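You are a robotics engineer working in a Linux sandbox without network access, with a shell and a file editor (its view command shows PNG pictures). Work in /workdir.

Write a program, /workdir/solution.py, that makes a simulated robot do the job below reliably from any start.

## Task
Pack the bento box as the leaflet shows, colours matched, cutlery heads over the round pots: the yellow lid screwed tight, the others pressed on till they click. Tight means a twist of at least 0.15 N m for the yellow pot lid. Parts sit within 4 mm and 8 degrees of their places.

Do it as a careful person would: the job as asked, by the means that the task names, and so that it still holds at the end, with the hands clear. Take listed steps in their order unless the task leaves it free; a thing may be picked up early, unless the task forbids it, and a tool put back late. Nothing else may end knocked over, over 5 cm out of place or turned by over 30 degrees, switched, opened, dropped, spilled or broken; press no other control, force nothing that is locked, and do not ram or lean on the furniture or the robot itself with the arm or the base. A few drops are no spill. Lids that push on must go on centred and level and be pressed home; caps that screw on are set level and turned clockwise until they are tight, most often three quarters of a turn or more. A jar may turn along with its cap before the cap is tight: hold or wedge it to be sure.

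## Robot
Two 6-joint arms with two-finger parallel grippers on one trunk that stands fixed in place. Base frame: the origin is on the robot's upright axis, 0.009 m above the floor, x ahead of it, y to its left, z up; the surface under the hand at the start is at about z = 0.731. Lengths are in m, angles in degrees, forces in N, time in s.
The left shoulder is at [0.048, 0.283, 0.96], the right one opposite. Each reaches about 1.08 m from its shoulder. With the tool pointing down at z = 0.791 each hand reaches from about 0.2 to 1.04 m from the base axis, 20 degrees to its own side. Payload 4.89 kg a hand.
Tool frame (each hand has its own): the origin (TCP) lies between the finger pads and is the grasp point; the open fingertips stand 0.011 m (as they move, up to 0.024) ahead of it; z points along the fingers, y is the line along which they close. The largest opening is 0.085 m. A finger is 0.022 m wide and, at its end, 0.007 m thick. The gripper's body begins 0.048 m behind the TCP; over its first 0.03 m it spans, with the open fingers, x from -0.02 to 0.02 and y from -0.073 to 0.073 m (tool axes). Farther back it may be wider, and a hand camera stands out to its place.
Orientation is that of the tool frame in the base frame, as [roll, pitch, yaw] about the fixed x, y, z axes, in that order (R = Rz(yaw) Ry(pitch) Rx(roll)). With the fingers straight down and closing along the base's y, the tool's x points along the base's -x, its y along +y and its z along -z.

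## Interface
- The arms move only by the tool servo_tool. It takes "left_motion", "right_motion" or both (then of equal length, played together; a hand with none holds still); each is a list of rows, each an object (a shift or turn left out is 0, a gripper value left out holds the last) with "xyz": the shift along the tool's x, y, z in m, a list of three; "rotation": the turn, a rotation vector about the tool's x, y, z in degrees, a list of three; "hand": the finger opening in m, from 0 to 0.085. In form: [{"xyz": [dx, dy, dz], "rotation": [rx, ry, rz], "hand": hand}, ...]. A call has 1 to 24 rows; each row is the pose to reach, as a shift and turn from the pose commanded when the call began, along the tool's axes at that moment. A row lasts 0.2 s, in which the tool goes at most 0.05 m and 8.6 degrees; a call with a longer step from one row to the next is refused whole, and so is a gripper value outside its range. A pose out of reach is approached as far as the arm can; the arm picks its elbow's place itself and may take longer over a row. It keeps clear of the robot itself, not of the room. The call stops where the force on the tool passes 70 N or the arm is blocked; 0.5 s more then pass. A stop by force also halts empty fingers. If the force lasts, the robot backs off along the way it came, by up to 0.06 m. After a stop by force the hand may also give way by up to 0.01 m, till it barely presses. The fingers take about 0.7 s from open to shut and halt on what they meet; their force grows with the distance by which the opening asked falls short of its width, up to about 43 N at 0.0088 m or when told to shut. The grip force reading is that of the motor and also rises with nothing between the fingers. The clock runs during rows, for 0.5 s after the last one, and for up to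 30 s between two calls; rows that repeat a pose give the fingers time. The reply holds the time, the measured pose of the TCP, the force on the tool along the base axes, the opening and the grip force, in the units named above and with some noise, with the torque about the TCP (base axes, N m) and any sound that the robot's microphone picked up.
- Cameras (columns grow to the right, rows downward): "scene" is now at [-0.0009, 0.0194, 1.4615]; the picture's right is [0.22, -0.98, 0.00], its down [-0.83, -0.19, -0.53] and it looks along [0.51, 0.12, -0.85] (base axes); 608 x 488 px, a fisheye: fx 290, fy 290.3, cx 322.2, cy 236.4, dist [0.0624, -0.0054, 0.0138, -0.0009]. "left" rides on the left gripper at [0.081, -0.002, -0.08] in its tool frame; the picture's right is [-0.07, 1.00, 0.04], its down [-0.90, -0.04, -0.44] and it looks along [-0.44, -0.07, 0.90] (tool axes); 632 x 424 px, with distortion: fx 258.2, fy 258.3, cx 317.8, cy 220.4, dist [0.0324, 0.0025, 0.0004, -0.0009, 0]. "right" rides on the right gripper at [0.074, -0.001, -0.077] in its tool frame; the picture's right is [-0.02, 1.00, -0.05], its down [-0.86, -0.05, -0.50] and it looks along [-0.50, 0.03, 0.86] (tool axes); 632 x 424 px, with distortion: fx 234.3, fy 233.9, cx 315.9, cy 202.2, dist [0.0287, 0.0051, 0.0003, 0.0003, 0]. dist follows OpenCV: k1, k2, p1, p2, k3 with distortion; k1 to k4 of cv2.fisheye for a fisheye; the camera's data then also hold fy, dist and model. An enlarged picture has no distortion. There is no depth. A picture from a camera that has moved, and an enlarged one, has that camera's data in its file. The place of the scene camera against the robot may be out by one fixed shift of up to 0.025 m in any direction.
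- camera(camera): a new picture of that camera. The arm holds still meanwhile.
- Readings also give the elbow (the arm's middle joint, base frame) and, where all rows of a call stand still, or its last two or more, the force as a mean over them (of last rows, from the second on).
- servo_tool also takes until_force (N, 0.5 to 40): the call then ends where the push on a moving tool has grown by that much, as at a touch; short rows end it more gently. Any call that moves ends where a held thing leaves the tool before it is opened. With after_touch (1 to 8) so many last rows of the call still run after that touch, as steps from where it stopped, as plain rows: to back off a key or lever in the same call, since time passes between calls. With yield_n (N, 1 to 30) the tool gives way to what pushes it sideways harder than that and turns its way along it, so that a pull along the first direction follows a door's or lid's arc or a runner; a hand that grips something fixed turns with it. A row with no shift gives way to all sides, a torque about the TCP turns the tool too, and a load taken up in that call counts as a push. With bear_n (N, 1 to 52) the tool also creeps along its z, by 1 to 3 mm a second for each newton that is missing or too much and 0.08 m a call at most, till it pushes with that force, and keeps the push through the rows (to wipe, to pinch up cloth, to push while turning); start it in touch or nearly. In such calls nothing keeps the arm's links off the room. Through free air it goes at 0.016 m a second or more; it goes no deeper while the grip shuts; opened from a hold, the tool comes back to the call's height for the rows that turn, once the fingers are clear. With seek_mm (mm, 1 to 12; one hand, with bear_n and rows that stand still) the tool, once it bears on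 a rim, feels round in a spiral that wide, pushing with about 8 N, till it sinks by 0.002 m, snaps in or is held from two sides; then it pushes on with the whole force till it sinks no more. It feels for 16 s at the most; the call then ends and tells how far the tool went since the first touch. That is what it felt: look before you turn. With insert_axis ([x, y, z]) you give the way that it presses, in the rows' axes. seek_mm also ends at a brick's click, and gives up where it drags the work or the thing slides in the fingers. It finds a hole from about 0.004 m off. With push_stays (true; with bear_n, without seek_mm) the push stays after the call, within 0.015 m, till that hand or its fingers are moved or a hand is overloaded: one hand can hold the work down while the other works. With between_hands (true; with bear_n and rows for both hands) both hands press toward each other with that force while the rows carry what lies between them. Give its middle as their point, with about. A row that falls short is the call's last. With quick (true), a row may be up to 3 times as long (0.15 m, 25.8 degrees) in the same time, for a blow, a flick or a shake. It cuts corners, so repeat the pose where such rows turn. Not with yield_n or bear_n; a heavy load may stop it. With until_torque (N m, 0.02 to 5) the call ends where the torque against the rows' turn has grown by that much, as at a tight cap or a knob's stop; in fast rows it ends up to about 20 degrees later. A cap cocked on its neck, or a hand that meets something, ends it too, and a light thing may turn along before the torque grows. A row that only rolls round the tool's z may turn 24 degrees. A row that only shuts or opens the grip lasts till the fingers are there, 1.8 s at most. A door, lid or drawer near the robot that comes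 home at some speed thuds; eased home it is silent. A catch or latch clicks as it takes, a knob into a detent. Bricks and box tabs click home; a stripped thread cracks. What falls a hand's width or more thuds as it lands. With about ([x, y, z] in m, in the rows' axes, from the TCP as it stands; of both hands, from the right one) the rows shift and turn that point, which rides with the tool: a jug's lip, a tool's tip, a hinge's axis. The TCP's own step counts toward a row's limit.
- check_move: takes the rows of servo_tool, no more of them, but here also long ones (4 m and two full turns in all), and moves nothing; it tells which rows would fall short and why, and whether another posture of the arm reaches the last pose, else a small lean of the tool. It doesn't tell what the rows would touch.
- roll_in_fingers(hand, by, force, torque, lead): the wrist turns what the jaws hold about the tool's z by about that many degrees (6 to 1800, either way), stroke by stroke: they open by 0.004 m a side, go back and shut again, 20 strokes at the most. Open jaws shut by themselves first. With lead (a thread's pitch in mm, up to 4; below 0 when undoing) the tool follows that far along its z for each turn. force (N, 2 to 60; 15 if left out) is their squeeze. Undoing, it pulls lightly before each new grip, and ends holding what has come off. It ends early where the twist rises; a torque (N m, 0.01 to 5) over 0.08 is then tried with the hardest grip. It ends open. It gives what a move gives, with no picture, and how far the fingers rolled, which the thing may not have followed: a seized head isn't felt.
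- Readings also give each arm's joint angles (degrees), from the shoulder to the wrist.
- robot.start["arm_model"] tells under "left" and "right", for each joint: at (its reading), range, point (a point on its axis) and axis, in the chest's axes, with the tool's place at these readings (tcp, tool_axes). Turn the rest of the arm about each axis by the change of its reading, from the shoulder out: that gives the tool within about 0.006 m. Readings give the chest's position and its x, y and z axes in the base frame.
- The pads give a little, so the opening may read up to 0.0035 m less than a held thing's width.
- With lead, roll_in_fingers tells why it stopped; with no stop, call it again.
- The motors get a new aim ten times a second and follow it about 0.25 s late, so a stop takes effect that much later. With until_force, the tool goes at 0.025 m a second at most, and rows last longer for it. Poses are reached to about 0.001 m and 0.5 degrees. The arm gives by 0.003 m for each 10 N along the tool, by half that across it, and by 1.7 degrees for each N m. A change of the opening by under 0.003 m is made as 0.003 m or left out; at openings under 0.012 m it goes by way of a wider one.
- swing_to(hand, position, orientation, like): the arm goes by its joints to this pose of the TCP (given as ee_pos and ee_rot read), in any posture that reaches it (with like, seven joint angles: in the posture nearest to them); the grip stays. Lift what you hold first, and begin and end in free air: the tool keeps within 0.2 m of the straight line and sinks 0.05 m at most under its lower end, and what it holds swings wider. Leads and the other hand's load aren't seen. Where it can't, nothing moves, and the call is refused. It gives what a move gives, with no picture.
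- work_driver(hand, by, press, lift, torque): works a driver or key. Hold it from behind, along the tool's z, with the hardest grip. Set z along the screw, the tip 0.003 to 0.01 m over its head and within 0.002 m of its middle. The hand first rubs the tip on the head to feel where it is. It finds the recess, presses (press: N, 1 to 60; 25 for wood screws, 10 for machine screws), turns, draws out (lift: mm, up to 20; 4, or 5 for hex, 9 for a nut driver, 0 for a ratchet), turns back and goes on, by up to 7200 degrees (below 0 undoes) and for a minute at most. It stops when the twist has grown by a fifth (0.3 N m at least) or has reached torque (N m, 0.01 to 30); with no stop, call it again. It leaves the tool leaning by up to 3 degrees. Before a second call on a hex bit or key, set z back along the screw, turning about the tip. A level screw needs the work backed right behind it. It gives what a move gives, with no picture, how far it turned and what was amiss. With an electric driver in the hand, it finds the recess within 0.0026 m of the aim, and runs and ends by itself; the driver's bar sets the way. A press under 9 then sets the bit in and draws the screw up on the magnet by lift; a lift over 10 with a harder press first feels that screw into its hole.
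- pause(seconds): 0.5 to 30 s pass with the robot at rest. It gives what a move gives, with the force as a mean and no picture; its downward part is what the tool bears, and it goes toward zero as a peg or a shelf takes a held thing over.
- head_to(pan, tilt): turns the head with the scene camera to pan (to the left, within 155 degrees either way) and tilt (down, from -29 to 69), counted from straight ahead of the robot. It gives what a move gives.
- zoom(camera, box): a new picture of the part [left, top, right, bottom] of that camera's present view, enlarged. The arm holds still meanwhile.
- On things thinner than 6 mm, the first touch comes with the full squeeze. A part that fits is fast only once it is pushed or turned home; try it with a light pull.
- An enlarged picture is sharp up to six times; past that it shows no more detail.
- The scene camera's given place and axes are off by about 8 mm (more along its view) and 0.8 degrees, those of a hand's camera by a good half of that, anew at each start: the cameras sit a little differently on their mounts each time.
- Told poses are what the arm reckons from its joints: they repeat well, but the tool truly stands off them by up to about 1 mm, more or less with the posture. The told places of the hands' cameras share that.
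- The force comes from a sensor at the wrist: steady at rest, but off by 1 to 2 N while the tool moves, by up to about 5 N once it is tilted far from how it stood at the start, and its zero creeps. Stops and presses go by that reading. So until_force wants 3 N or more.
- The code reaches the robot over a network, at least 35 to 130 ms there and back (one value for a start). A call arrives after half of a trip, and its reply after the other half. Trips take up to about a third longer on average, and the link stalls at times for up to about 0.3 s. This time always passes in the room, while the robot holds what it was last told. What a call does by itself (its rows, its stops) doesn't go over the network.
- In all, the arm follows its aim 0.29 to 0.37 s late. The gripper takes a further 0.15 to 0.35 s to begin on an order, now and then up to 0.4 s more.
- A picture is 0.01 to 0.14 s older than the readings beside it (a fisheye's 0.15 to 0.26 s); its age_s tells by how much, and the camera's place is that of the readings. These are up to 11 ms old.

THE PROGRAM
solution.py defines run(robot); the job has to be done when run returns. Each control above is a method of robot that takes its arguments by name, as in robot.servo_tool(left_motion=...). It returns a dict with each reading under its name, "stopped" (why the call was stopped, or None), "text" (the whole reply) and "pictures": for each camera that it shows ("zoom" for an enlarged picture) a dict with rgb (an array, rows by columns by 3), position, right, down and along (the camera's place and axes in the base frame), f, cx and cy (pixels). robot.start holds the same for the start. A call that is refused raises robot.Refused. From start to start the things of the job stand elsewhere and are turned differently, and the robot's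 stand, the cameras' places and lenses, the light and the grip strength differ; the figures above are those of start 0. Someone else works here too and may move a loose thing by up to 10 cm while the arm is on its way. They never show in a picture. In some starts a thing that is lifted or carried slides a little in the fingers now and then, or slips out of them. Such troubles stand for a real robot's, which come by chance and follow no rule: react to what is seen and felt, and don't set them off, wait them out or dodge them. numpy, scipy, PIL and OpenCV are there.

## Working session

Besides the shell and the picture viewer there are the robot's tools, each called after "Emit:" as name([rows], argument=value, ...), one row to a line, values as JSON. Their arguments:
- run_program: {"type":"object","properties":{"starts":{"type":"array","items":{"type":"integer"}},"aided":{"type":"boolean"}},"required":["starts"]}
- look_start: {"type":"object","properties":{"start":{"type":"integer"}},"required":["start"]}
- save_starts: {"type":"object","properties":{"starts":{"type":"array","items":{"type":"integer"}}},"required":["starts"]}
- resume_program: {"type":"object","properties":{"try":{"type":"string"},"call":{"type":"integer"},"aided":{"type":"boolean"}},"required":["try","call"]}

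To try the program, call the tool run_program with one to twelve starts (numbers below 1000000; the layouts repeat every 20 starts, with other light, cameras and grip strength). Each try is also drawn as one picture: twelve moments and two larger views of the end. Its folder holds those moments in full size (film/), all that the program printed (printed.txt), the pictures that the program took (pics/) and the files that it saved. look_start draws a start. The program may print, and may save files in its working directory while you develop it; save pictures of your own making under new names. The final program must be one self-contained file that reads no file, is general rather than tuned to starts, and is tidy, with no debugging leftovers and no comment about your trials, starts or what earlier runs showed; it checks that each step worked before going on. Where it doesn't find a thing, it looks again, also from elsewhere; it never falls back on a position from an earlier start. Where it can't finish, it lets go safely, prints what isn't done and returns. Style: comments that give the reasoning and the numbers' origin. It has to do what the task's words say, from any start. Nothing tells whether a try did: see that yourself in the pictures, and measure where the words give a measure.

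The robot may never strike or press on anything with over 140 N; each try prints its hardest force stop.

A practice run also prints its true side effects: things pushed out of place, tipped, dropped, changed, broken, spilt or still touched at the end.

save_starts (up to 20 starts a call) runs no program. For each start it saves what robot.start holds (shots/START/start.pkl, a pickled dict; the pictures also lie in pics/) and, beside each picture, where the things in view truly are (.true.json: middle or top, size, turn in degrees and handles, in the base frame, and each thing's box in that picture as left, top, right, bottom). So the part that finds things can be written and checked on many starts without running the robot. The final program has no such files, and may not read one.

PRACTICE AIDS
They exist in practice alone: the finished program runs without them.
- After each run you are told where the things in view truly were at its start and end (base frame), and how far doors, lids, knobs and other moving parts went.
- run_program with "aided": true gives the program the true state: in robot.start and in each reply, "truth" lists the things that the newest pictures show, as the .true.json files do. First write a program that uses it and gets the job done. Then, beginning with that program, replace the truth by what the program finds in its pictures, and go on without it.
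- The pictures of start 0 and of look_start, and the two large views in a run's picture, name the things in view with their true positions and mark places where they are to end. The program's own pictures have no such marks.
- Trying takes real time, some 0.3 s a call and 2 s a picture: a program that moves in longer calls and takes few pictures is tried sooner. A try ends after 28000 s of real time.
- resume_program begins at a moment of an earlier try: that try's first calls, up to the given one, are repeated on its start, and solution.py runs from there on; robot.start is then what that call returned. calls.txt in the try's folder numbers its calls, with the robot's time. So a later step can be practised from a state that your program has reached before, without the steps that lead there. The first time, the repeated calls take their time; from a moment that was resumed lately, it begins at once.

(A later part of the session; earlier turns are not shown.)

```bash
cd /workdir; sed -n 166,368p src/e_job.py
```

```text
    def hide_packed(self, pictures):
        """Mask those of this step's parts that are in place, as they look like the next one."""
        for picture, name in product(pictures, self.packed.keys() & STEPS[-len(self.to_do)]):
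            picture.hide(self.hull(SHAPES[name], self.box @ self.packed[name], 1.5))

    def ways(self):
        """The names of this step's parts, for each way that they may lie."""
        return [name for name in SHAPES if upright(name) in self.to_do[0]]

    def recognise(self, picture, pose, distance, heights):
        """The best match near a pose among this step's parts, as (quality, name, pose), or None.
        A tilted outline fits more easily than a level one, so more is asked of it."""
        def rated(name, quality, place):
            return quality - self.distrust(name, place) / 4 - tilt_of(place) / 300, name, place

        self.hide_packed([picture])
        found = [rated(name, *match) for name, z in product(self.ways(), heights)
                 for match in self.find(name, picture, around(pose, distance), z)]
        # A divider that seems to stand in the box may be the edge of one that leans there.
        if all(quality <= FOUND or name == 'divider' and self.in_box(place)
               for quality, name, place in found):
            guesses = [entry[1:] for entry in found if entry[0] > 0.15]
            guesses += [(name, pose) for name in self.ways() if tilt_of(pose) > 3]
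            fits = [(name, *fit_askew(SHAPES[name], self.scale, picture, place))
                    for name, place in guesses]
            found += [rated(name, quality - min(1 - quality, 0.15), place)
                      for name, quality, place in fits
                      if self.underside(name, place) > self.table - 8 * MM and tilt_of(place) < 40]
        found = sorted((entry for entry in found if entry[0] > FOUND), key=lambda entry: entry[0])
        if not found:
            return None
        return found[-1][0], *self.way_up(picture, [entry[1:] for entry in found])

    def way_up(self, picture, matches):
        """The last and best of the matches (name, pose), unless a tell-tale edge says otherwise."""
        name, pose = matches[-1]
        for way in TELLTALES.keys() & {upright(name), f'overturned {upright(name)}'}:
            place = dict(matches).get(way, pose)
            if fit_pose(TELLTALES[way], self.scale, [picture], place, (0.3, 0.3, 0), (0, 0, 0),
                        1.0)[1] > 1 / 3:
                return way, place
        return upright(name) if name in TELLTALES else name, pose

    def forget(self, pose):
        self.loose = [entry for entry in self.loose if apart(entry[1], pose) > 0.015]

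    def note(self, name, pose):
        self.forget(pose)
        self.loose.append((name, pose))

    def doubt(self, name, pose, reason):
        """A close look has not borne out a part's place."""
        self.disproved.append((upright(name), pose))
        raise Setback(f'the {name} {reason}')

    def wanted(self):
        """This step's parts whose places are known."""
        return [entry for entry in self.loose if upright(entry[0]) in self.to_do[0]]

    def sweep(self):
        """Matches of this step's parts that the hands see: in the box, then all over the table.
        One on another part may be just that part's edge.  It ends early at one beyond doubt."""
        levels = np.array((FLOOR, 34, 42, 48, 56))      # the box's floor and what may stand on it
        spots = [(self.box, 0.1, self.table + levels * self.mm)]
        spots += [(pose_of((x, y, 0)), 0.18, [self.stand_height(self.to_do[0][0])])
                  for y, x in product((-0.02, -0.26, -0.5, 0.22, 0.46), (0.42, 0.62, 0.78))]
        for spot, distance, heights in spots:
            hand = self.hand_for(spot)
            self.make_ready(hand)
            tool = tool_pose((*spot[:2, 3], self.clear_height + 0.07), 0)
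            hand.travel(self.before_leaflet(tool), self.clear_height, opening=0.085)
            seen = self.recognise(hand.look(), spot, distance, heights)
            if seen:
                quality = seen[0] - 0.3 * self.on_other_part(*seen[1:])
                yield quality, *seen[1:]
                if quality > SURE:
                    return

    def look_about(self):
        """Look for this step's parts with the head and, failing that, with the hands."""
        pictures = self.head_pictures()
        self.spot_box(pictures)
        lying = [name for name in self.ways() if name != upright(name)]
        self.survey(pictures, sum(self.to_do, lying))
        if not self.wanted():
            seen = max(self.sweep(), key=lambda entry: entry[0], default=None)
            if seen is None:
                raise Setback(f'no {self.to_do[0][0]} is to be seen')
            self.note(*seen[1:])

    def approach(self):
        """Bring a hand over one of this step's parts, and follow the part until it has been seen
        twice in the same place.  Returns its name, its pose and the grasp."""
        if not self.wanted():
            self.look_about()
        name, pose = noted = max(self.wanted(), key=lambda entry: (     # each part taken makes room
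            entry[0] in self.to_do[0], self.best_grasp(*entry)[0]))
        grasp, sightings = self.best_grasp(name, pose), []
        while len(sightings) < 4:
            _, hand, tool, opening = grasp
            if hand.distance(tool) > REACH:
                break
            self.make_ready(hand, hand.is_near(tool))
            height = self.clear_height + (0 if sightings else 0.04)
            try:
                hand.travel(tool_pose((*tool[:2, 3], height), yaw_of(tool)), height, opening=0.085)
            except Setback:
                self.failed_grasps.append(tool)
                break
            close_up = hand.look(self.hull(SHAPES[name], pose, 25))
            seen = (self.recognise(close_up, pose, 0.016, [pose[2, 3]])
                    or self.recognise(hand.look(), pose, 0.13, [pose[2, 3]]))
            if seen is None:
                break
            self.forget(pose)
            _, name, pose = seen
            self.note(name, pose)
            grasp = self.best_grasp(name, pose)
            if grasp[1] is hand and any(apart(pose, earlier) < 3 * MM for earlier in sightings):
                return name, pose, grasp
            sightings.append(pose)
        self.forget(pose)
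        self.doubt(*noted, 'is not where it was seen')

    def grips(self, hand, name):
        """Close the fingers, gently on the thin cups.  Returns whether the part is between them."""
        width = PARTS[name].width * self.mm
        squeeze = 0.004 if name in COLOUR_OF else 0.012
        hand.holding = None
        hand.fingers(width - squeeze)
        if -0.75 * min(squeeze, width, 0.006) < hand.opening - width < 2 * MM:
            hand.holding = name
        return hand.holding == name

    def drag_clear(self, hand, name, pose):
        """Slide a flat part to where there is room to grip it, under the shut fingertips."""
        def merit(shift):
            place = shift @ pose
            gap = min(self.gap(name, pose, place), 3 * MM)
            return self.best_grasp(name, place)[0] + 3 * gap - 0.01 * apart(place, pose)

        self.forget(pose)
        steps = np.linspace(-0.03, 0.03, 7)
        shift = max((pose_of((x, y, 0)) for x, y in product(steps, steps)), key=merit)
        middle = pose[:3, 3] + tip_reach(0) * UP
        tools = [tool_pose(middle, hand.heading(middle) + turn) for turn in range(-150, 151, 15)]
        tool = max(tools, key=lambda tool: self.room(raised(tool, 7 * self.mm), 0, pose))
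        self.withdraw(hand)
        hand.move(at_height(tool, self.clear_height), opening=0)
        hand.feel(tool, step=3 * MM)
        if hand.position[2] < middle[2] + (PARTS[name].top + 3) * self.mm:
            hand.follow(hand.line(hand.aim, shift @ hand.aim, 4 * MM), bear_n=6)
        hand.lift_off()
        self.loose.append((name, shift @ pose))

    def take(self, name, pose, grasp):
        """Grip the part that the hand has come over.  Returns its exact pose."""
        _, hand, tool, opening = grasp
        shape, top = SHAPES[name], pose[2, 3] + PARTS[name].top * self.mm
        hand.move(hand.aim @ pose_of(yaw=np.copysign(60, hand.wrist(hand.aim))))
        side_view = hand.look(self.hull(shape, pose, 12))
        # The last look is with the fingertips 4 mm over the part, as it may still be moved.
        hover = backed(tool, (top - tool[2, 3]) / -tool[2, 2] + tip_reach(opening) + 4 * MM)
        hand.move(at_height(hover, self.clear_height), opening=opening)
        met = hand.feel(hover, step=5 * MM)
        low_view = hand.look(self.hull(shape, pose, 12))
        seen, support = fit_standing(shape, self.scale, [low_view], pose, rise=0)
        if support < LIKELY or apart(seen, pose) > 4 * MM:
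            self.doubt(name, pose, 'is no longer where it was seen')
        # A part may stand higher or lower than was thought, and so elsewhere on the line of sight.
        # The view from the side tells its level to within 2 mm.
        sight = unit(seen[:3, 3] - low_view.pose[:3, 3])
        fits = [fit_standing(shape, self.scale, [side_view, low_view],
                             pose_of(depth * MM * sight) @ seen, rise=5) for depth in (0, -9, 9)]
        level = max(fits, key=lambda entry: entry[1])[0]
        if abs(level - seen)[2, 3] > 3 * MM:
            seen = level
        tool = pose_of((seen - pose)[:3, 3]) @ tool
        # A finger that brushes the box's wall stops the hand, though the box gives way to it.
        tries = 3 if self.in_box(pose) else 0 if met else 1
        if all(hand.feel(tool, step=3 * MM) for _ in range(tries)) or not self.grips(hand, name):
            self.failed_grasps.append(tool)
            hand.fingers(opening)
            # Only a flat part on the table can be dragged; the light box would be dragged along.
            slides = top < self.table + 15 * self.mm and not self.in_box(pose)
            if slides and self.room(tool, opening, pose) < 2 * MM:
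                self.drag_clear(hand, name, pose)
            raise Setback(f'the fingers did not get round the {name}')
        self.forget(pose)
        if name == 'divider':
            self.racks.append(at_height(seen, self.table))
        if not shape.symmetry:
            seen[:3, :3] = (tool @ DOWNWARD)[:3, :3]
        if 'fallen' in name:        # its top is the side toward the camera
            seen = seen @ pose_of(yaw=180 * (seen[:3, 0] @ tool[:3, 0] < 0)) @ self.stance(shape)
        return seen

    def lift(self, hand, name, pose):
        above = raised(hand.aim, self.carry_height(name) - self.underside(name, pose))
        hand.rise(0.02, step=0.006)
        hand.move(above, self.before_leaflet(above, SHAPES[name].half), step=0.015)

    def before_leaflet(self, tool, half=0):
```

```bash
cd /workdir; P=runs/094_start301/pics; python3 mont.py /tmp/m.png 4 0.6 $P/416_zoom.png $P/418_zoom.png $P/420_zoom.png $P/423_zoom.png $P/432_zoom.png $P/435_zoom.png $P/446_zoom.png $P/538_zoom.png; cat src/b_vision.py
```

```text
# ---------------------------------------------------------------------------------- pictures

def tip_reach(opening):
    """How far the fingertips stand ahead of the TCP: they swing on links 57.5 mm long, from
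    11 mm when open to 24 mm when shut."""
    return np.sqrt(0.0575 ** 2 - (opening / 2 - 0.0055) ** 2) - 0.033


def gripper_blocks(opening):
    """The gripper as blocks (x, y and z ranges in the tool frame): pads, their backs, the
    knuckles 38 mm above the tips, the links, the palm, and the camera with the wrist."""
    inner, tip = opening / 2, tip_reach(opening)
    finger = [((-0.011, 0.011), (inner, inner + 0.007), (tip - 0.038, tip)),
              ((-0.008, 0.008), (inner, inner + 0.014), (tip - 0.038, tip - 0.006)),
              ((-0.015, 0.015), (inner + 0.001, inner + 0.036), (tip - 0.06, tip - 0.038)),
              ((-0.02, 0.02), (min(inner, 0.01), min(inner + 0.048, 0.073)), (-0.08, tip - 0.06)),
              ((-0.02, 0.02), (0.01, 0.073), (-0.08, tip - 0.075))]
    mirrored = [(x, (-y[1], -y[0]), z) for x, y, z in finger]
    return finger + mirrored + [((-0.02, 0.02), (-0.04, 0.04), (-0.08, -0.048)),
                                ((-0.06, 0.105), (-0.04, 0.04), (-0.3, -0.072))]


def sample(image, pixels):
    flat = np.ascontiguousarray(pixels, np.float32).reshape(-1, pixels.shape[-2], 2)
    parts = [cv2.remap(image, flat[k:k + 30000], None, cv2.INTER_LINEAR)
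             for k in range(0, len(flat), 30000)]      # remap takes under 2 ** 15 rows
    return np.concatenate(parts).reshape(pixels.shape[:-1] + image.shape[2:])


class Picture:
    """An enlarged, and so undistorted, picture.  camera.error corrects the told camera pose."""

    def __init__(self, data, camera):
        self.rgb = data['rgb'].astype(np.float32) / 255
        # A bright camera clips the ice pack's blue; it is restored from the other two channels.
        r, g, b = np.moveaxis(self.rgb, -1, 0)
        b[:] = np.where(b > 0.94, np.maximum(b, g + 0.7 * (g - r)), b)
        self.smooth = cv2.GaussianBlur(self.rgb, (0, 0), 1.0)
        self.f, self.centre = data['f'], np.array([data['cx'], data['cy']])
        self.told, self.camera = told_pose(data), camera
        self.clear = np.zeros(self.rgb.shape[:2], np.uint8)
        self.clear[3:-3, 3:-3] = 1

    @property
    def pose(self):
        return self.told @ self.camera.error

    def pixels(self, points):
        """Where points given in the camera's frame are seen."""
        return self.f * points[..., :2] / np.maximum(points[..., 2:], 0.004) + self.centre

    def project(self, points):
        return self.pixels(apply(inverse(self.pose), points))

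    def shows(self, pixels):
        return sample(self.clear, pixels) > 0

    def hide(self, points):
        """Leave out of all fits what lies behind the hull of these points."""
        hull = cv2.convexHull(np.clip(self.project(points), -20000, 20000).astype(np.int32))
        cv2.fillConvexPoly(self.clear, hull, 0)

    def coloured(self, pixels, colour):
        rgb = sample(self.smooth, pixels)
        hsv = cv2.cvtColor(rgb.reshape(-1, 1, 3), cv2.COLOR_RGB2HSV).reshape(rgb.shape)
        return has_colour(hsv, colour)


def told_pose(data):
    pose = pose_of(data['position'])
    pose[:3, :3] = Rotation.from_matrix(
        np.c_[data['right'], data['down'], data['along']]).as_matrix()
    return pose


def cue_values(rgb, cues):
    """Each edge sample's own cue; the samples run along the first axis."""
    values = np.zeros(rgb.shape[:-1], np.float32)
    for index, cue in enumerate(CUES.values()):
        if (cues == index).any():
            values[cues == index] = cue(*np.moveaxis(rgb[cues == index], -1, 0))
    return values


# ------------------------------------------------------------------------------- edge fitting

def find_edges(picture, pixels, normals, cues, reach):
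    """Along each normal, the offset in pixels of the edge where the cue falls, or NaN."""
    steps = np.arange(-np.ceil(reach) - 3, np.ceil(reach) + 3.1, 0.5)
    line = pixels[:, None] + steps[:, None] * normals[:, None]
    aside = (normals[:, ::-1] * (1.2, -1.2))[:, None]
    profile = sum(sample(picture.rgb, line + k * aside) for k in (-1, 0, 1)) / 3
    profile = gaussian_filter1d(profile, 1.0, axis=1)
    value, clear = cue_values(profile, cues), picture.shows(line)
    fall = ((value[:, :-6] - value[:, 6:]) * (clear[:, :-6] & clear[:, 6:]))[:, 3:-3]
    best = (np.sqrt(np.maximum(fall, 0)) * (1 - 0.4 * abs(steps[6:-6]) / reach)).argmax(1)
    rows = np.arange(len(pixels))
    # The cue is not linear in the colours, so the edge's exact place is the middle of the
    # colour change itself.
    change = np.diff(profile[rows[:, None], best[:, None] + np.arange(1, 12)], axis=1)
    weight = np.maximum((change * change.sum(1, keepdims=True)).sum(2), 0) ** 2 + 1e-20
    offset = steps[best + 6] + (weight * np.arange(-2.25, 2.5, 0.5)).sum(1) / weight.sum(1)
    return np.where(fall[rows, best] > 0.05, offset, np.nan)


class Matches:
    """A shape's contour points paired with the edges found near them in one picture."""

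    def __init__(self, shape, picture, to_camera, reach):
        points, across, contour = shape.outline(inverse(to_camera)[:3, 3])
        pixels = picture.pixels(apply(to_camera, points))
        seen = contour & picture.shows(pixels)
        self.picture, self.expected = picture, shape.side[seen]
        points, pixels = points[seen], pixels[seen]
        along = picture.pixels(apply(to_camera, points + shape.along[seen])) - pixels
        outward = picture.pixels(apply(to_camera, points + across[seen])) - pixels
        normals = unit(along[:, ::-1] * (1, -1))
        per_mm = (normals * outward).sum(1)
        normals, per_mm = normals * np.sign(per_mm)[:, None], abs(per_mm)
        offset = np.zeros(0)
        if seen.any():
            offset = find_edges(picture, pixels, normals, shape.cue[seen],
                                max(2.0, reach * np.median(per_mm)))
        found = np.isfinite(offset)
        self.sides, self.points = self.expected[found], points[found]
        self.normals, self.per_mm = normals[found], per_mm[found]
        self.edges = pixels[found] + offset[found, None] * self.normals

    def misses(self, to_camera):
        """Distances to the edges in mm (a pixel counts as 0.6 mm at the most)."""
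        pixels = self.picture.pixels(apply(to_camera, self.points))
        return ((pixels - self.edges) * self.normals).sum(1) / np.maximum(self.per_mm, 1.7)


def fit_edges(shape, pictures, to_camera, spread, reach):
    """Fit the numbers x in to_camera(x, picture), each known beforehand to within its spread.

    The search narrows from reach (mm) down to 1 mm.  Returns x and the support: the share of the
    contour in view that then lies on an edge, with a short end worth as much as a long side.
    """
    # The last unknown is a swelling of the whole outline, as blur and bloom cause it.
    spread = np.append(spread, 0.15)
    x = np.zeros(len(spread))

    def misses(x):
        *numbers, swelling = x * spread
        return swelling + np.concatenate([m.misses(to_camera(np.array(numbers), m.picture))
                                          for m in matches])

    for width in [reach] + [w for w in (8.0, 5.0, 3.0, 1.8) if w < reach] + [1.0, 1.0]:
        matches = [Matches(shape, p, to_camera((x * spread)[:-1], p), width) for p in pictures]
        for _ in range(5):
            miss = misses(x)
            if len(miss) < 8:
                return (x * spread)[:-1], 0.0
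            slope = np.array([misses(x + 1e-3 * e) - miss for e in np.eye(len(x))]).T / 1e-3
            weight = 1 / (1 + (miss / (0.35 * width)) ** 2) ** 2
            # Neighbouring edge points err alike: a picture counts as 40 points good to 0.15 mm.
            weight *= min(1, 40 * len(pictures) / len(miss)) / (0.15 * width) ** 2
            x -= np.linalg.solve((slope.T * weight) @ slope + np.eye(len(x)),
                                 (slope.T * weight) @ miss + x)
    hits = np.concatenate([m.sides for m in matches])[abs(misses(x)) < 0.45]
    expected = np.bincount(np.concatenate([m.expected for m in matches]))
    worth = np.minimum(expected, max(8, expected.sum() / 7))
    return (x * spread)[:-1], (worth[hits] / expected[hits]).sum() / worth.sum()


def sized(pose, scale):
    """The map from a shape's nominal millimetres to metres."""
    return pose @ np.diag([scale * MM] * 3 + [1])


def fit_pose(shape, scale, pictures, pose, shift, turn, reach=5.0, pivot=None):
    """Refine a pose that is known to within shift (mm) and turn (degrees) in a pivot's axes."""
    pivot = pose if pivot is None else pivot
    from_pivot = inverse(pivot) @ pose
    views = {picture: inverse(picture.pose) @ pivot for picture in pictures}
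    model = sized(from_pivot, scale)
    x, support = fit_edges(shape, pictures, lambda x, p: views[p] @ twist(x[:3], x[3:]) @ model,
                           np.r_[np.multiply(shift, MM), np.radians(turn)], reach)
    return pivot @ twist(x[:3], x[3:]) @ from_pivot, support


def fit_standing(shape, scale, pictures, pose, reach=5.0, rise=0.3):
    """Refine the pose of a thing that stands level at a known height."""
    return fit_pose(shape, scale, pictures, pose, (8, 8, rise),
                    (0, 0, 8 if shape.symmetry else 0), reach)


def colour_match(shape, scale, picture, pose):
    """The share of the shape's worst patch that shows its colour."""
    shares = []
    eye = apply(inverse(sized(pose, scale)), picture.pose[:3, 3])
    for colour, points, facing in shape.patches:
        if unit(eye - points[0]) @ facing > 0.3:
            pixels = picture.project(apply(sized(pose, scale), points))
            seen = picture.shows(pixels)
            shares.append((picture.coloured(pixels, colour) & seen).sum()
                          / max(seen.sum(), 0.5 * len(points)))
    return min(shares, default=0)


def contour_match(shape, scale, picture, poses, gap, samples):
    """For each pose, how clearly the cue falls from gap mm inside the contour to gap outside."""
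    every = np.linspace(0, len(shape.points) - 1, samples).astype(int)
    to_camera = inverse(picture.pose) @ sized(poses, scale)
    points, across, contour = shape.outline(inverse(to_camera)[:, :3, 3], every)
    turns, shifts = to_camera[:, :3, :3].swapaxes(1, 2), to_camera[:, None, :3, 3]
    pixels = np.array([picture.pixels((points + out * across) @ turns + shifts)
                       for out in (-min(gap, 0.6 * shape.half.min()), gap)])
    seen = contour & picture.shows(pixels).all(0)
    values = cue_values(np.moveaxis(sample(picture.smooth, pixels), 2, 0), shape.cue[every])
    fall = np.clip((values[:, 0] - values[:, 1]).T / 0.25, 0, 1) * seen
    return fall.sum(1) / np.maximum(seen.sum(1), 0.7 * contour.sum(1) + 1)


def fit_askew(shape, scale, picture, pose):
    """(quality, pose) of a part that is seen about where it would stand at pose, but may rest or
    lean on something.  Poses are scattered round the best ones so far, ever more closely."""
    random = np.random.default_rng(0)
    middle = pose_of(shape.height / 2 * scale * MM * UP)
    poses = (pose @ middle)[None]
    view = unit(poses[0, :3, 3] - picture.pose[:3, 3])
    for spread in (16, 10, 6, 4, 2):    # in degrees and mm; the depth is the least certain
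        poses = random.choice(poses, 2000)
        shift, depth, turn = (random.normal(0, spread, (len(poses), k)) for k in (3, 1, 3))
        poses[:, :3, 3] += (shift / 2 + 1.5 * depth * view) * MM
        poses[:, :3, :3] = Rotation.from_rotvec(turn, degrees=True).as_matrix() @ poses[:, :3, :3]
        scores = contour_match(shape, scale, picture, poses @ inverse(middle), 0.6 * spread, 70)
        poses = poses[np.argsort(-scores)[:20]]
    fits = [fit_pose(shape, scale, [picture], guess, (8, 8, 8), (8, 8, 8 if shape.symmetry else 0),
                     3.0) for guess in (pose, *poses[:3] @ inverse(middle))]
    pose, support = max(fits, key=lambda entry: entry[1])
    return support * colour_match(shape, scale, picture, pose), pose


def coloured_poses(shape, scale, picture, region, z, step):
    """Those of a grid of standing poses at which most of each patch shows its colour."""
    pad = int(np.linalg.norm(shape.half) * scale / step) + 1
    grid = np.meshgrid(*(np.arange(low - pad * step * MM, high + pad * step * MM, step * MM)
                         for low, high in region), indexing='ij')
    places = np.dstack([*grid, np.full(grid[0].shape, z)])
    patches, maps = [entry[:2] for entry in shape.patches if entry[2][2] == 1], []
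    for colour, points in patches:
        pixels = picture.project(places + points[0, 2] * scale * MM * UP)
        seen, coloured = picture.shows(pixels), picture.coloured(pixels, colour)
        if colour in ('white', 'orange'):       # the table may share these tints, but is darker
            light = sample(picture.smooth, pixels).max(2)
            across = 2 * int((shape.half.min() + shape.height) / step) + 5
            coloured &= light > 1.2 * minimum_filter(light, across)
        maps.append(np.array([coloured & seen, seen], np.uint8))
    places = places[pad:-pad, pad:-pad]
    rows, columns = places.shape[:2]
    turns = max(1, round(np.radians(shape.symmetry) * shape.half.max() / (1.3 * step)))
    poses = []
    for turn in (pose_of(yaw=k * shape.symmetry / turns) for k in range(turns)):
        chosen = np.ones((rows, columns), bool)
        for (_, points), marks in zip(patches, maps):
            cells = np.rint(apply(turn, points)[:, :2] * scale / step).astype(int) + pad
            hits, views = sum(marks[:, i:i + rows, j:j + columns] for i, j in cells)
            chosen &= (hits > 0.7 * views) & (views > 0.45 * len(cells))
        poses.append(np.tile(turn, (chosen.sum(), 1, 1)))
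        poses[-1][:, :3, 3] = places[chosen]
    return np.concatenate(poses)


def search(shape, scale, picture, region, z, step=4.0, rise=0.3, count=4):
    """Where a shape stands at height z within region (x and y ranges), as (quality, pose), best
    first.  A grid of poses is thinned by colour, then by contour, and the best are fitted."""
    step = min(step, 1.2 * shape.half.min())    # or a divider would fall between the grid's lines
    poses = coloured_poses(shape, scale, picture, region, z, step)
    if not len(poses):
        return []
    for samples in (18, 70):
        scores = np.concatenate([
            contour_match(shape, scale, picture, poses[k:k + 2000], 0.7 * step, samples)
            for k in range(0, len(poses), 2000)])
        best = np.argsort(-scores)[:2000]
        poses, scores = poses[best], scores[best]
    found = []

    def fit(guess, reach):
        pose, support = fit_standing(shape, scale, [picture], guess, reach, rise)
        found.append((support * colour_match(shape, scale, picture, pose), pose))
        found.sort(key=lambda entry: -entry[0])

    while len(found) < count and scores.max() > 0.15:
        guess = poses[scores.argmax()]
        near = np.linalg.norm(poses[:, :2, 3] - guess[:2, 3], axis=1) < 4 * step * MM
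        if shape.symmetry == 360:
            near &= poses[:, :2, 0] @ guess[:2, 0] > 0
        scores[near] = 0
        fit(guess, 1.3 * step)
    for (_, best), along in product(found[:1], (-2.5, 2.5)):    # its ends may be on wrong edges
        fit(best @ pose_of((along * MM, 0, 0)), 1.8)
    return found
```

View /tmp/m.png

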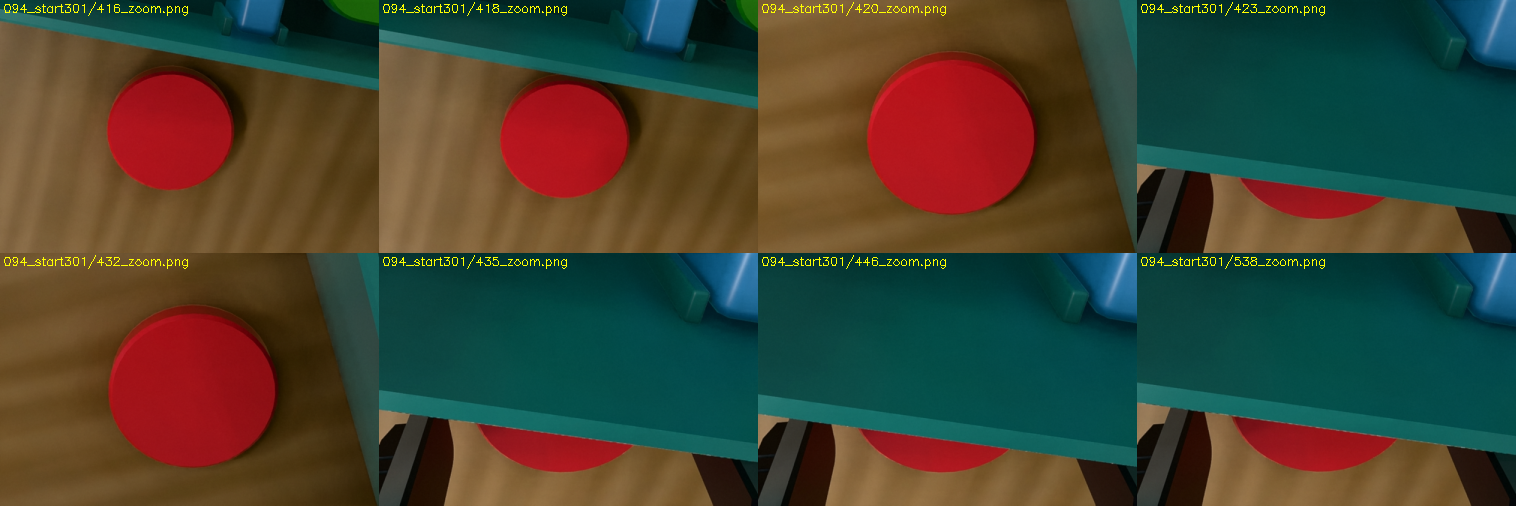

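```bash
cd /workdir; sed -n 1,166p src/e_job.py
```

```text
# ----------------------------------------------------------------------------------- the job

# What stays standing of the dividers' rack, round the place of each divider that has been taken.
RACK = Shape((38, 11), 2, 22, 180, [rim('tint', rounded(38, 11, 2), 22)], [])
# Where a part that caught on its guides is tried next (tool axes): steps of about its play.
NUDGES = [pose_of((x * MM, y * MM, 0)) for x, y in (
    (0, 0.9), (0, -0.9), (1.4, 0), (-1.4, 0), (1.4, 0.9), (-1.4, -0.9), (1.4, -0.9), (-1.4, 0.9),
    (2.8, 0), (-2.8, 0))]
PATIENCE = 12       # setbacks in a row after which the job is given up
KNUCKLE = 0.036     # the knuckles, 38 mm above the fingertips, have to stay over the box's rim


@dataclass
class Part:
    """How a part is taken and where it goes, in nominal millimetres.  The places are those of the
    box's dots and slots and of the print on the rest; the levels add up from the parts' heights.

    width, tips, top: its width between the pads, the fingertips' lowest and highest level on it,
        and its height there.
    along: the places along it where it may be taken, the best first.
    on, places: what it goes on, and its places (x, y, z, yaw) in that thing's frame.
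    entry, proud: the heights over its place at which it meets its guides, and up to which it may
        stand when it has been set between them.
    aside: how far the tool stands off (m, its x and y) so that the part does not hide its place.
    offset: how far toward the camera the grasp is shifted, to leave room for the other hand.
    """

    width: float
    tips: tuple
    top: float
    along: tuple
    on: str = 'table'
    places: list = ()
    entry: float = 8
    proud: float = 8
    aside: tuple = (0, 0)
    offset: float = 0


PARTS = {
    'ice pack': Part(24, (24, 36), 44, (0,), 'box', [(0, 0, FLOOR, 90)], 68, 14),
    'fallen ice pack': Part(11.2, (19.7, 19.7), 24, (0,)),       # taken by its upper ribs
    'divider': Part(4, (26, 38), 44, (0, -12, 12), 'box',
                    [(x, 0, FLOOR, 0) for x in (-58.7, 58.7)], 68, 10, (0, 0.03)),
    'flat divider': Part(44, (1, 1), 4, (0,), offset=23),
    'cutlery rest': Part(54, (2, 2), 14, (0, -15, 15, -30, 30), 'box', [(0, 0, 48, 0)], 24, 3.5),
    'box lid': Part(16, (19, 27), 34.5, (0,), 'box', [(0, 0, 64.4, 0)], 8, 3.5, (0, 0.045)),
}
for piece, lane in LANES.items():       # taken between the rest's posts
    PARTS[piece] = Part(12, (2.5, 4), 9, (-22, -10, -38), 'cutlery rest',
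                        [(-0.3, lane, REST_TOP, 0)], 8, 1.3, (0.035, 0))
    PARTS[f'overturned {piece}'] = replace(PARTS[piece], along=(-15,), offset=14)
for container, hue in COLOUR_OF.items():
    # Round things go in with the fingers along the box, where there is the most room.
    oblong = SHAPES[container].symmetry > 0
    grips = (0, -8, 8) if oblong else (0,)
    PARTS[container] = Part(2 * SHAPES[container].half[1], (26, 33), 38, grips, 'box',
                            [(*SEATS[hue], FLOOR, 0 if oblong else 90)], 6, 2)
    length, width = 2 * SHAPES[container].half
    PARTS[f'fallen {container}'] = Part(length, (width - 34, width - 30), width, (0,))
    PARTS[f'upended {container}'] = Part(width - 2, (26, 26), 38, (0,))
    PARTS[f'{hue} lid'] = Part(2 * SHAPES[f'{hue} lid'].half[1], (5 if oblong else 3.5, 6), 11,
                               grips, container, [(0, 0, 30, 0)], 9,
                               6.8 if hue == 'yellow' else 4, (-0.045, 0))
    PARTS[f'overturned {hue} lid'] = replace(PARTS[f'{hue} lid'], along=(0,), offset=13 * oblong)


class Packer(Workplace):
    def __init__(self, robot):
        super().__init__(robot)
        self.to_do = [list(step) for step in STEPS]
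        self.packed = {}        # name: pose in the box's frame
        self.racks = []
        self.failed_grasps = []

    def in_frame(self, x, y, z, yaw=0.0):
        return pose_of(np.multiply((x, y, z), self.mm), yaw)

    def stance(self, shape):
        size = sized(np.eye(4), self.scale)
        return size @ shape.stance @ inverse(size)

    def place_of(self, name):
        """Where the next part of this name belongs, in the box's frame."""
        part = PARTS[name]
        place = self.in_frame(*part.places[self.to_do[0].count(name) - 1])
        if name == 'divider':       # its inner slot is in the ice pack, which has 1.5 mm of play
            inner, reach = self.packed['ice pack'][:2, 3], 100 * self.mm * np.sign(place[0, 3])
            return place @ pose_of((*inner / 2, 0), -np.degrees(inner[1] / reach))
        return place if part.on == 'box' else self.packed[part.on] @ place

    # ------------------------------------------------------------------------------- taking

    def obstacles(self, pose):
        """Points on all that stands round the part at pose."""
        things = [(SHAPES[name], place) for name, place in self.loose if apart(place, pose) > 0.015]
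        things += [(SHAPES[name], self.box @ place) for name, place in self.packed.items()]
        things += [(BOX, self.box)] + [(RACK, place) for place in self.racks]
        return np.vstack([self.hull(*thing) for thing in things])

    def room(self, tool, opening, pose):
        """The gap between the gripper and all that stands round the part at pose."""
        x, y, z = apply(inverse(tool), self.obstacles(pose)).T
        gaps = []
        for xs, ys, zs in gripper_blocks(opening):
            # Heights are known better than places, so a gap overhead counts threefold.
            gaps += [np.max([xs[0] - x, x - xs[1], ys[0] - y, y - ys[1], 3 * (z - zs[1])], 0).min(),
                     self.leaflet_gap(apply(tool, list(product(xs, ys, zs))))]
        return min(gaps)

    def gap(self, name, pose, place):
        """The level gap to all other things if the part at pose lay at place instead.  Their
        insides count too, as a small part would fit within the outline of a large one."""
        things = [(SHAPES[other], spot) for other, spot in self.loose] + [(BOX, self.box)]
        insides = [apply(sized(spot, self.scale), shape.hull * share)
                   for shape, spot in things for share in (0, 1 / 3, 2 / 3)]
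        points = apply(inverse(place), np.vstack([self.obstacles(pose), *insides]))
        return (abs(points[:, :2]) - SHAPES[name].half * self.mm).max(1).min()

    def best_grasp(self, name, pose):
        """(merit, hand, tool pose, opening) of the grasp with the most room."""
        part, shape = PARTS[name], SHAPES[name]
        width = part.width * self.mm
        over_rim = self.table + BOX_HEIGHT * self.mm - KNUCKLE - pose[2, 3]
        low, high = np.multiply(part.tips, self.mm)
        if name in COLOUR_OF:
            low = max(low, over_rim - FLOOR * self.mm)
        tips = [low, np.clip(over_rim, low, high)]
        hand = self.hand_for(pose)
        grasps = []
        # The camera allows the hand a lean of 30 degrees toward it and 60 away from it, which
        # makes the quarter turn that sets a fallen part upright.
        fallen = 'fallen' in name
        leans = [pivoted((0.011, 0, tip_reach(width)), (0, -30 * fallen, 0))]
        # Beside a part that is propped up, one finger can go deeper, so the hand can lean off the
        # box's wall: at 15 degrees only the fingertip needs room, and friction still holds.
        if self.in_box(pose) and tilt_of(pose) > 10 and not fallen:
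            leans += [pivoted((0, side * width / 2, tip_reach(width)), (-15 * side, 0, 0))
                      @ pose_of((0, 0, 2 * MM)) for side in (-1, 1)]
        turns = range(-180, 180, shape.symmetry if fallen else 180 if shape.symmetry else 15)
        for along, tip, turn, lean in product(part.along, tips, turns, leans):
            grip = tool_pose((along * self.mm, 0, tip + tip_reach(width)), turn) @ lean
            tools = [pose @ grip @ self.in_frame(part.offset, 0, 0)]
            if shape.symmetry == 360 and name == upright(name):
                tools.append(self.box @ self.place_of(name) @ grip)
            # Costs are in metres of room.  Slight ones: a second-best spot or lean, a camera toward
            # the leaflet, a flipped wrist, a grasp that has failed.  What a joint forbids costs 1.
            cost = (MM * (part.along.index(along) + tips.index(tip) + 2 * (lean is not leans[0]))
                    + 2 * MM * (yaw_of(tools[0]) / 180) ** 2
                    + 3 * MM * hand.is_near(tools[0]) + (hand.distance(tools[0]) > REACH)
                    + sum(abs(wrap(hand.wrist(tool) + 180 * (hand.is_near(tool) != hand.flipped)))
                          > WRIST_RANGE for tool in tools)
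                    + 10 * MM * sum(apart(tool, tools[0]) < 4 * MM
                                    and abs(turn_between(tool, tools[0])[2]) < 20
                                    for tool in self.failed_grasps))
            # The jaws open 6 mm a side wider than the part, or 3.5 mm where it is cramped, but
            # never to under 12 mm, where they would first open wider.  5 mm of room are plenty.
            plays = (0.012, 0.007) if lean is leans[0] else (0.007,)
            for play in plays if width > 0.01 else (0.012,):
                merit = min(self.room(tools[0], width + play, pose), 0.005) + 0.3 * play - cost
                grasps.append((merit, hand, tools[0], width + play))
        return max(grasps, key=lambda grasp: grasp[0])

    def hide_packed(self, pictures):
```

```bash
cd /workdir; cat src/d_scene.py
```

```text
# ------------------------------------------------------------------------------ the work place

NOMINAL_TABLE = 0.735       # about where the task puts the table; measured before any grasp
WORK_AREA = ((0.23, 0.95), (-0.72, 0.66))       # x and y: the table within the hands' reach
FOUND = 0.5                 # a search's quality from which a part counts as found
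LIKELY = 0.4                # ... from which it is worth a close look
SURE = 0.85                 # ... and which only the part itself reaches
LEAN = twist((0, 0, 0), (0, np.radians(30), 0))     # of the leaflet, about its foot line
DOTS = Shape(BOX_HALF, 14.5, BOX_HEIGHT, 360,
             [marking('dot', oval(11, 11, seat), FLOOR + 0.3) for seat in SEATS.values()],
             [patch('teal', (-78, -40, 40, 78), (-43, 0, 43), FLOOR)]
             + [patch(colour, *np.add.outer(SEATS[colour], (-3, 3)), FLOOR)
                for colour in ('green', 'red')])


def around(pose, distance):
    return [(middle - distance, middle + distance) for middle in pose[:2, 3]]


def across_leaflet(foot, picture, points):
    """How far aside of the leaflet's middle the lines of sight to these points cross its plane."""
    eye, points = (apply(inverse(foot @ LEAN), v).T for v in (picture.pose[:3, 3], points))
    return eye[1] + (points[1] - eye[1]) * eye[0] / (eye[0] - points[0])


class Workplace:
    """What is known of the table: its height, the scale, the box and the loose parts."""

    def __init__(self, robot):
        self.robot = robot
        self.hands = [Hand(robot, 'left'), Hand(robot, 'right')]
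        self.head = Camera(robot, 'scene')
        self.table, self.scale, self.box = NOMINAL_TABLE, 1.0, None
        self.loose = []         # (name, pose) of the parts that lie on the table
        self.disproved = []     # ... and of those that a close look did not bear out
        self.spread = None      # the hull of the parts as they first lay
        self.leaflet, self.leaflet_half = pose_of((2, 0, 0)), 0.0     # out of the way until seen

    @property
    def mm(self):
        """One nominal millimetre in metres."""
        return self.scale * MM

    @property
    def clear_height(self):
        """TCP height at which the shut fingertips pass 20 mm over the box, the tallest part."""
        return self.table + BOX_HEIGHT * self.mm + 0.045

    def hull(self, shape, pose, margin=0.0):
        """Points round a thing's foot and top, margin mm further out."""
        grown = shape.hull + margin * np.sign(shape.hull) * (1, 1, 0)
        return apply(sized(pose, self.scale), grown)

    def underside(self, name, pose):
        return self.hull(SHAPES[name], pose)[:, 2].min()

    def in_box(self, pose):
        return (abs((inverse(self.box) @ pose)[:2, 3]) < BOX.half * self.mm).all()

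    def set_wrist(self, hand, flipped):
        if hand.flipped != flipped:
            hand.flip(self.clear_height + 0.07)     # the swing may sink by 50 mm

    def park(self, hand):
        """Out of the other arm's way and of the head camera's view."""
        self.set_wrist(hand, False)
        if np.linalg.norm(hand.position - hand.parking[:3, 3]) > 0.02:
            hand.travel(hand.parking, self.clear_height + 0.03)

    def hand_for(self, pose):
        return max(self.hands, key=lambda hand: hand.sign * pose[1, 3])

    def other(self, hand):
        return self.hands[hand.side == 'left']

    def make_ready(self, hand, flipped=False):
        self.park(self.other(hand))
        self.set_wrist(hand, flipped)

    def head_picture(self, points):
        return self.head.enlarge(told_pose(self.head.lens), points)

    def head_pictures(self):
        """The work area in overlapping enlargements of about a pixel to the millimetre."""
        for hand in self.hands:
            self.park(hand)
        xs, (y_low, y_high) = WORK_AREA
        return [self.head_picture(list(product(xs, (middle - 0.3, middle + 0.3), [self.table])))
                for middle in np.linspace(y_low + 0.3, y_high - 0.3, 3)]

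    def teal_spots(self, pictures):
        """Middles of the large teal areas (the box and its lid), those without a handle first."""
        (x_low, x_high), (y_low, y_high) = WORK_AREA
        grid = np.mgrid[x_low:x_high:0.005, y_low:y_high:0.005]
        places = np.dstack([*grid, np.full(grid[0].shape, self.table + 0.035)])
        teal, white = (sum(p.coloured(p.project(places), colour) for p in pictures) > 0
                       for colour in ('teal', 'white'))
        share = cv2.GaussianBlur(teal - 3.0 * white, (0, 0), 8)
        spots = []
        while len(spots) < 3 and share.max() > 0.3:
            spots.append(places.reshape(-1, 3)[share.argmax()])
            share[np.linalg.norm(places - spots[-1], axis=2) < 0.16] = 0
        return spots

    def spot_dots(self, hand, middle, yaw, height, aside):
        """Look into the empty box from a given side.  Returns the picture and the box's pose and
        scale that explain its dots, or None."""
        over = pose_of((*middle[:2], self.table + height), yaw)
        hand.travel(over @ pose_of((0.01, aside, 0)) @ DOWNWARD, self.clear_height, opening=0.085)
        corners = [(x, y, 0.06 - height) for x in (-0.12, 0.13) for y in (-0.13, 0.13)]
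        picture = hand.look(apply(over, corners), margin=7 * MM)
        found = [(quality, pose, scale) for scale in (0.94, 1.0, 1.06)
                 for quality, pose in search(DOTS, scale, picture, around(over, 0.12), self.table,
                                             step=6.0, rise=15.0, count=1)]
        quality, pose, scale = max(found, key=lambda entry: entry[0], default=(0, None, None))
        return (picture, pose, scale) if quality > FOUND else None

    def calibrate(self, hand, middle):
        """Find how the hand's camera really sits, with the box's pose and the scale.

        Turning the wrist shows the camera's offset from the tool's axis, shifting it gives the
        scale, and a touch on the box's floor gives the offset along the axis.
        """
        self.make_ready(hand)
        views = []
        for yaw, height, aside in ((0, 0.24, 0), (0, 0.2, 0.08), (0, 0.2, -0.08),
                                   (-100, 0.19, 0), (0, 0.14, 0), (100, 0.19, 0)):
            if yaw > 0:     # the last view then shows that the box has stood still meanwhile
                floor = self.touch_floor(hand, views[-1][1])
            view = self.spot_dots(hand, middle, yaw, height, aside)
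            if view is None and not views:
                raise Setback('the box is not where it seemed to be')
            if view:
                views.append(view)
                middle = view[1][:3, 3]
        pictures = [view[0] for view in views]
        guess = pose_of((*middle[:2], self.table), yaw_of(views[-1][1]))
        dots = np.array([(*seat, FLOOR) for seat in SEATS.values()])
        seen = np.array([p.project(apply(sized(pose, scale), dots)) for p, pose, scale in views])
        # The camera's error (5 mm and half a degree), the box's pose, the scale.
        spread = np.array([0.005] * 3 + [0.01] * 3 + [0.03, 0.03, 0.02, 0.1, 0.1])

        def to_camera(x, picture):
            return (inverse(picture.told @ twist(x[:3], x[3:6]))
                    @ sized(guess @ twist(x[6:9], (0, 0, x[9])), 1 + x[10]))

        def misses(x):
            pixels = [p.pixels(apply(to_camera(x, p), dots)) for p in pictures]
            return np.r_[(pixels - seen).ravel(), x / spread]

        rough = least_squares(misses, np.zeros(11), x_scale=spread)
        fine, support = fit_edges(EMPTY_BOX, pictures, lambda x, p: to_camera(rough.x + x, p),
                                  spread, 3.0)
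        if len(views) < 5 or abs(rough.fun).max() > 5 or support < 0.6:
            raise Setback('the views of the box do not agree')
        x = rough.x + fine
        box, scale = guess @ twist(x[6:9], (0, 0, x[9])), 1 + x[10]
        rise = floor - FLOOR * scale * MM - box[2, 3]
        along_tool = inverse(hand.mount) @ pose_of((0, 0, -rise)) @ hand.mount
        hand.camera.error = along_tool @ twist(x[:3], x[3:6])
        self.box, self.scale = raised(box, rise), scale
        self.table = self.box[2, 3]
        return scale

    def touch_floor(self, hand, box):
        """The height of the box's floor, felt where the seats leave the most of it free.  Of two
        touches the lower counts, in case one should meet a seat's ring."""
        heights = []
        for aside in (0.008, 0.02):
            above = tool_pose((*apply(box, (aside, 0, 0))[:2], self.clear_height + 0.02),
                              wrap(yaw_of(box) + 90, 180))
            hand.move(above, opening=0.02)
            met = hand.feel(raised(above, -0.08), step=5 * MM)
            if met or hand.feel(raised(above, -0.14), 3.0, 1.5 * MM):
                heights.append(hand.position[2] - tip_reach(0.02))
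            hand.move(above)
        if not heights or abs(min(heights) - box[2, 3]) > 0.035:
            raise Setback("the box's floor was not felt")
        return min(heights)

    def box_guesses(self):
        """Where the box may be: where it was, where the head sees teal, or anywhere ahead."""
        if self.box is not None:
            yield self.box[:3, 3]
        for count in (1, 2, 3):
            yield from self.teal_spots(self.head_pictures())[:count]
        yield from (np.array((x, y, 0)) for x in (0.5, 0.66) for y in (0, 0.2, -0.2))

    def set_up(self):
        """Calibrate the cameras, and see where everything lies."""
        scales = []
        for hand in self.hands:
            for middle in self.box_guesses():
                try:
                    scales.append(self.calibrate(hand, middle))
                    break
                except Setback as setback:
                    print(f'{setback}; looking again')
            else:
                raise Setback('the empty box was not found')
        self.scale = np.mean(scales)
        pictures = self.head_pictures()
        self.calibrate_head()
        self.spot_leaflet()
        self.survey(pictures, sum(STEPS, []))
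        # Dividers do not count here, as the table's own edge may pass for one.
        things = [(SHAPES[name], pose) for name, pose in self.loose if name != 'divider']
        self.spread = ConvexHull(np.vstack([self.hull(*thing)[:, :2]
                                            for thing in (*things, (BOX, self.box))]))

    def calibrate_head(self):
        """The head camera's shift follows from where it sees the box."""
        told = told_pose(self.head.lens)
        picture = self.head_picture(self.hull(BOX, self.box, 60))
        for quality, seen in search(BOX, self.scale, picture, around(self.box, 0.07), self.table,
                                    step=8.0, rise=15.0)[:1]:
            if quality > FOUND:
                self.head.error = inverse(told) @ pose_of(self.box[:3, 3] - seen[:3, 3]) @ told

    def spot_leaflet(self):
        """The hands have to keep off the leaflet, the largest white area behind the box.
        Notes the middle of its foot line and its half width."""
        picture = self.head_picture(list(product((0.6, 1.15), (-0.55, 0.55), [self.table])))
        grid = np.mgrid[0.6:1.15:0.003, -0.55:0.55:0.003]
        places = np.dstack([*grid, np.full(grid[0].shape, self.table)])
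        paleness = sample(picture.smooth, picture.project(places)).min(2)
        white = paleness > 0.7 * np.percentile(paleness, 92)
        areas = label(uniform_filter(1.0 * white, 5) > 0.5)[0]      # across its ruled lines
        white = areas == 1 + np.bincount(areas.ravel(), minlength=2)[1:].argmax()
        front = places[white & (white.cumsum(0) == 1)]
        if not 0.35 < 0.003 * len(front) < 0.8:
            return      # unseen, it is still felt: the hands go down on guard
        # Parts may hide stretches of the foot: the line with the most points on it is taken.
        foot = max((pose_of(point, yaw) for point in front[::5] for yaw in range(-25, 26)),
                   key=lambda line: (abs(apply(inverse(line), front)[:, 0]) < 0.003).sum())
        low, high = np.percentile(across_leaflet(foot, picture, places[white]), (10, 90))
        self.leaflet = foot @ pose_of((0, (low + high) / 2, 0))
        self.leaflet_half = (high - low) / 2 / 0.8

    def leaflet_gap(self, points):
        """How far the points keep off the leaflet's stand, less what the head may be out by."""
        x, y, _ = apply(inverse(self.leaflet @ LEAN), points).T
        return np.maximum(-x, abs(y) - self.leaflet_half).min() - 0.005

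    def edge_gap(self, points):
        """How far the points keep off the table's edge, which the parts at first do by 25 mm."""
        sides = self.spread.equations
        return 0.025 - (points[:, :2] @ sides[:, :2].T + sides[:, 2]).max()

    def spot_box(self, pictures):
        """Find the box anew after it has been moved.  Where only a corner of it shows, a box
        across it would fit as well, so a turn counts against a match."""
        found = [(quality - abs(wrap(yaw_of(pose) - yaw_of(self.box), 180)) / 200, pose)
                 for picture in pictures for quality, pose in search(
                     BOX, self.scale, picture, around(self.box, 0.15), self.table, step=6.0)
                 if quality > FOUND]
        if found:
            self.note_box(max(found, key=lambda entry: entry[0])[1])

    def note_box(self, pose):
        """Its outline is the same both ways round; the way that the dots showed is kept."""
        self.box = pose_of((*pose[:2, 3], self.table),
                           yaw_of(self.box) + wrap(yaw_of(pose) - yaw_of(self.box), 180))

    def stand_height(self, name):
        """The dividers stand 5.5 mm up, in the slots of their rack."""
        return self.table + (5.5 * self.mm if name == 'divider' else 0)

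    def find(self, name, picture, region, z, **options):
        """Where a part is seen within a hand's reach, as (quality, pose)."""
        def on_leaflet(pose):       # whose edge may pass for a divider
            aside = across_leaflet(self.leaflet, picture, pose[:3, 3] + 0.044 * UP)
            behind = (inverse(self.leaflet) @ pose)[0, 3] > 0
            return behind and abs(aside) < self.leaflet_half + 0.015

        return [(quality, at_height(pose, z))
                for quality, pose in search(SHAPES[name], self.scale, picture, region, z, **options)
                if pose[0, 3] > WORK_AREA[0][0] and self.hand_for(pose).distance(pose) < REACH
                and not (upright(name) == 'divider' and on_leaflet(pose))]

    def on_other_part(self, name, pose):
        """Whether a third of the part's outline would lie on a part that has been noted."""
        hull = self.hull(SHAPES[name], pose)
        return any((abs(apply(inverse(sized(place, self.scale)), hull)[:, :2])
                    < SHAPES[other].half + 4).all(1).mean() > 1 / 3 or apart(pose, place) < 0.022
                   for other, place in self.loose)

    def distrust(self, name, pose):
        """Each sighting that was not borne out weakens the later ones, most at the same place.
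        A toppled part is a plain patch, which floor tiles and the like may resemble."""
        return 0.2 * name.startswith(('fallen', 'flat', 'upended')) + sum(
            0.3 if apart(pose, place) < 0.022 else 0.07
            for other, place in self.disproved if other == upright(name))

    def survey(self, pictures, names):
        """Note where the named parts are seen.  Each place goes to the shape that fits it best,
        to a divider last, as the white edges of other parts may pass for one."""
        for picture in pictures:        # so that a part counts even if the box hides half of it
            picture.hide(self.hull(BOX, self.box, 2)[len(BOX.footprint):])
        found = [(quality - self.distrust(name, pose), name, pose)
                 for name, picture in product(set(names), pictures)
                 for quality, pose in self.find(name, picture, WORK_AREA, self.stand_height(name),
                                                rise=8.0, count=6)]
        self.loose = []
        for quality, name, pose in sorted(found, key=lambda e: (e[1] == 'divider') / 5 - e[0]):
            noted = [upright(other) for other, _ in self.loose]
            missing = noted.count(upright(name)) < names.count(upright(name))
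            if missing and quality > LIKELY and not self.on_other_part(name, pose):
                self.loose.append((name, pose))
```

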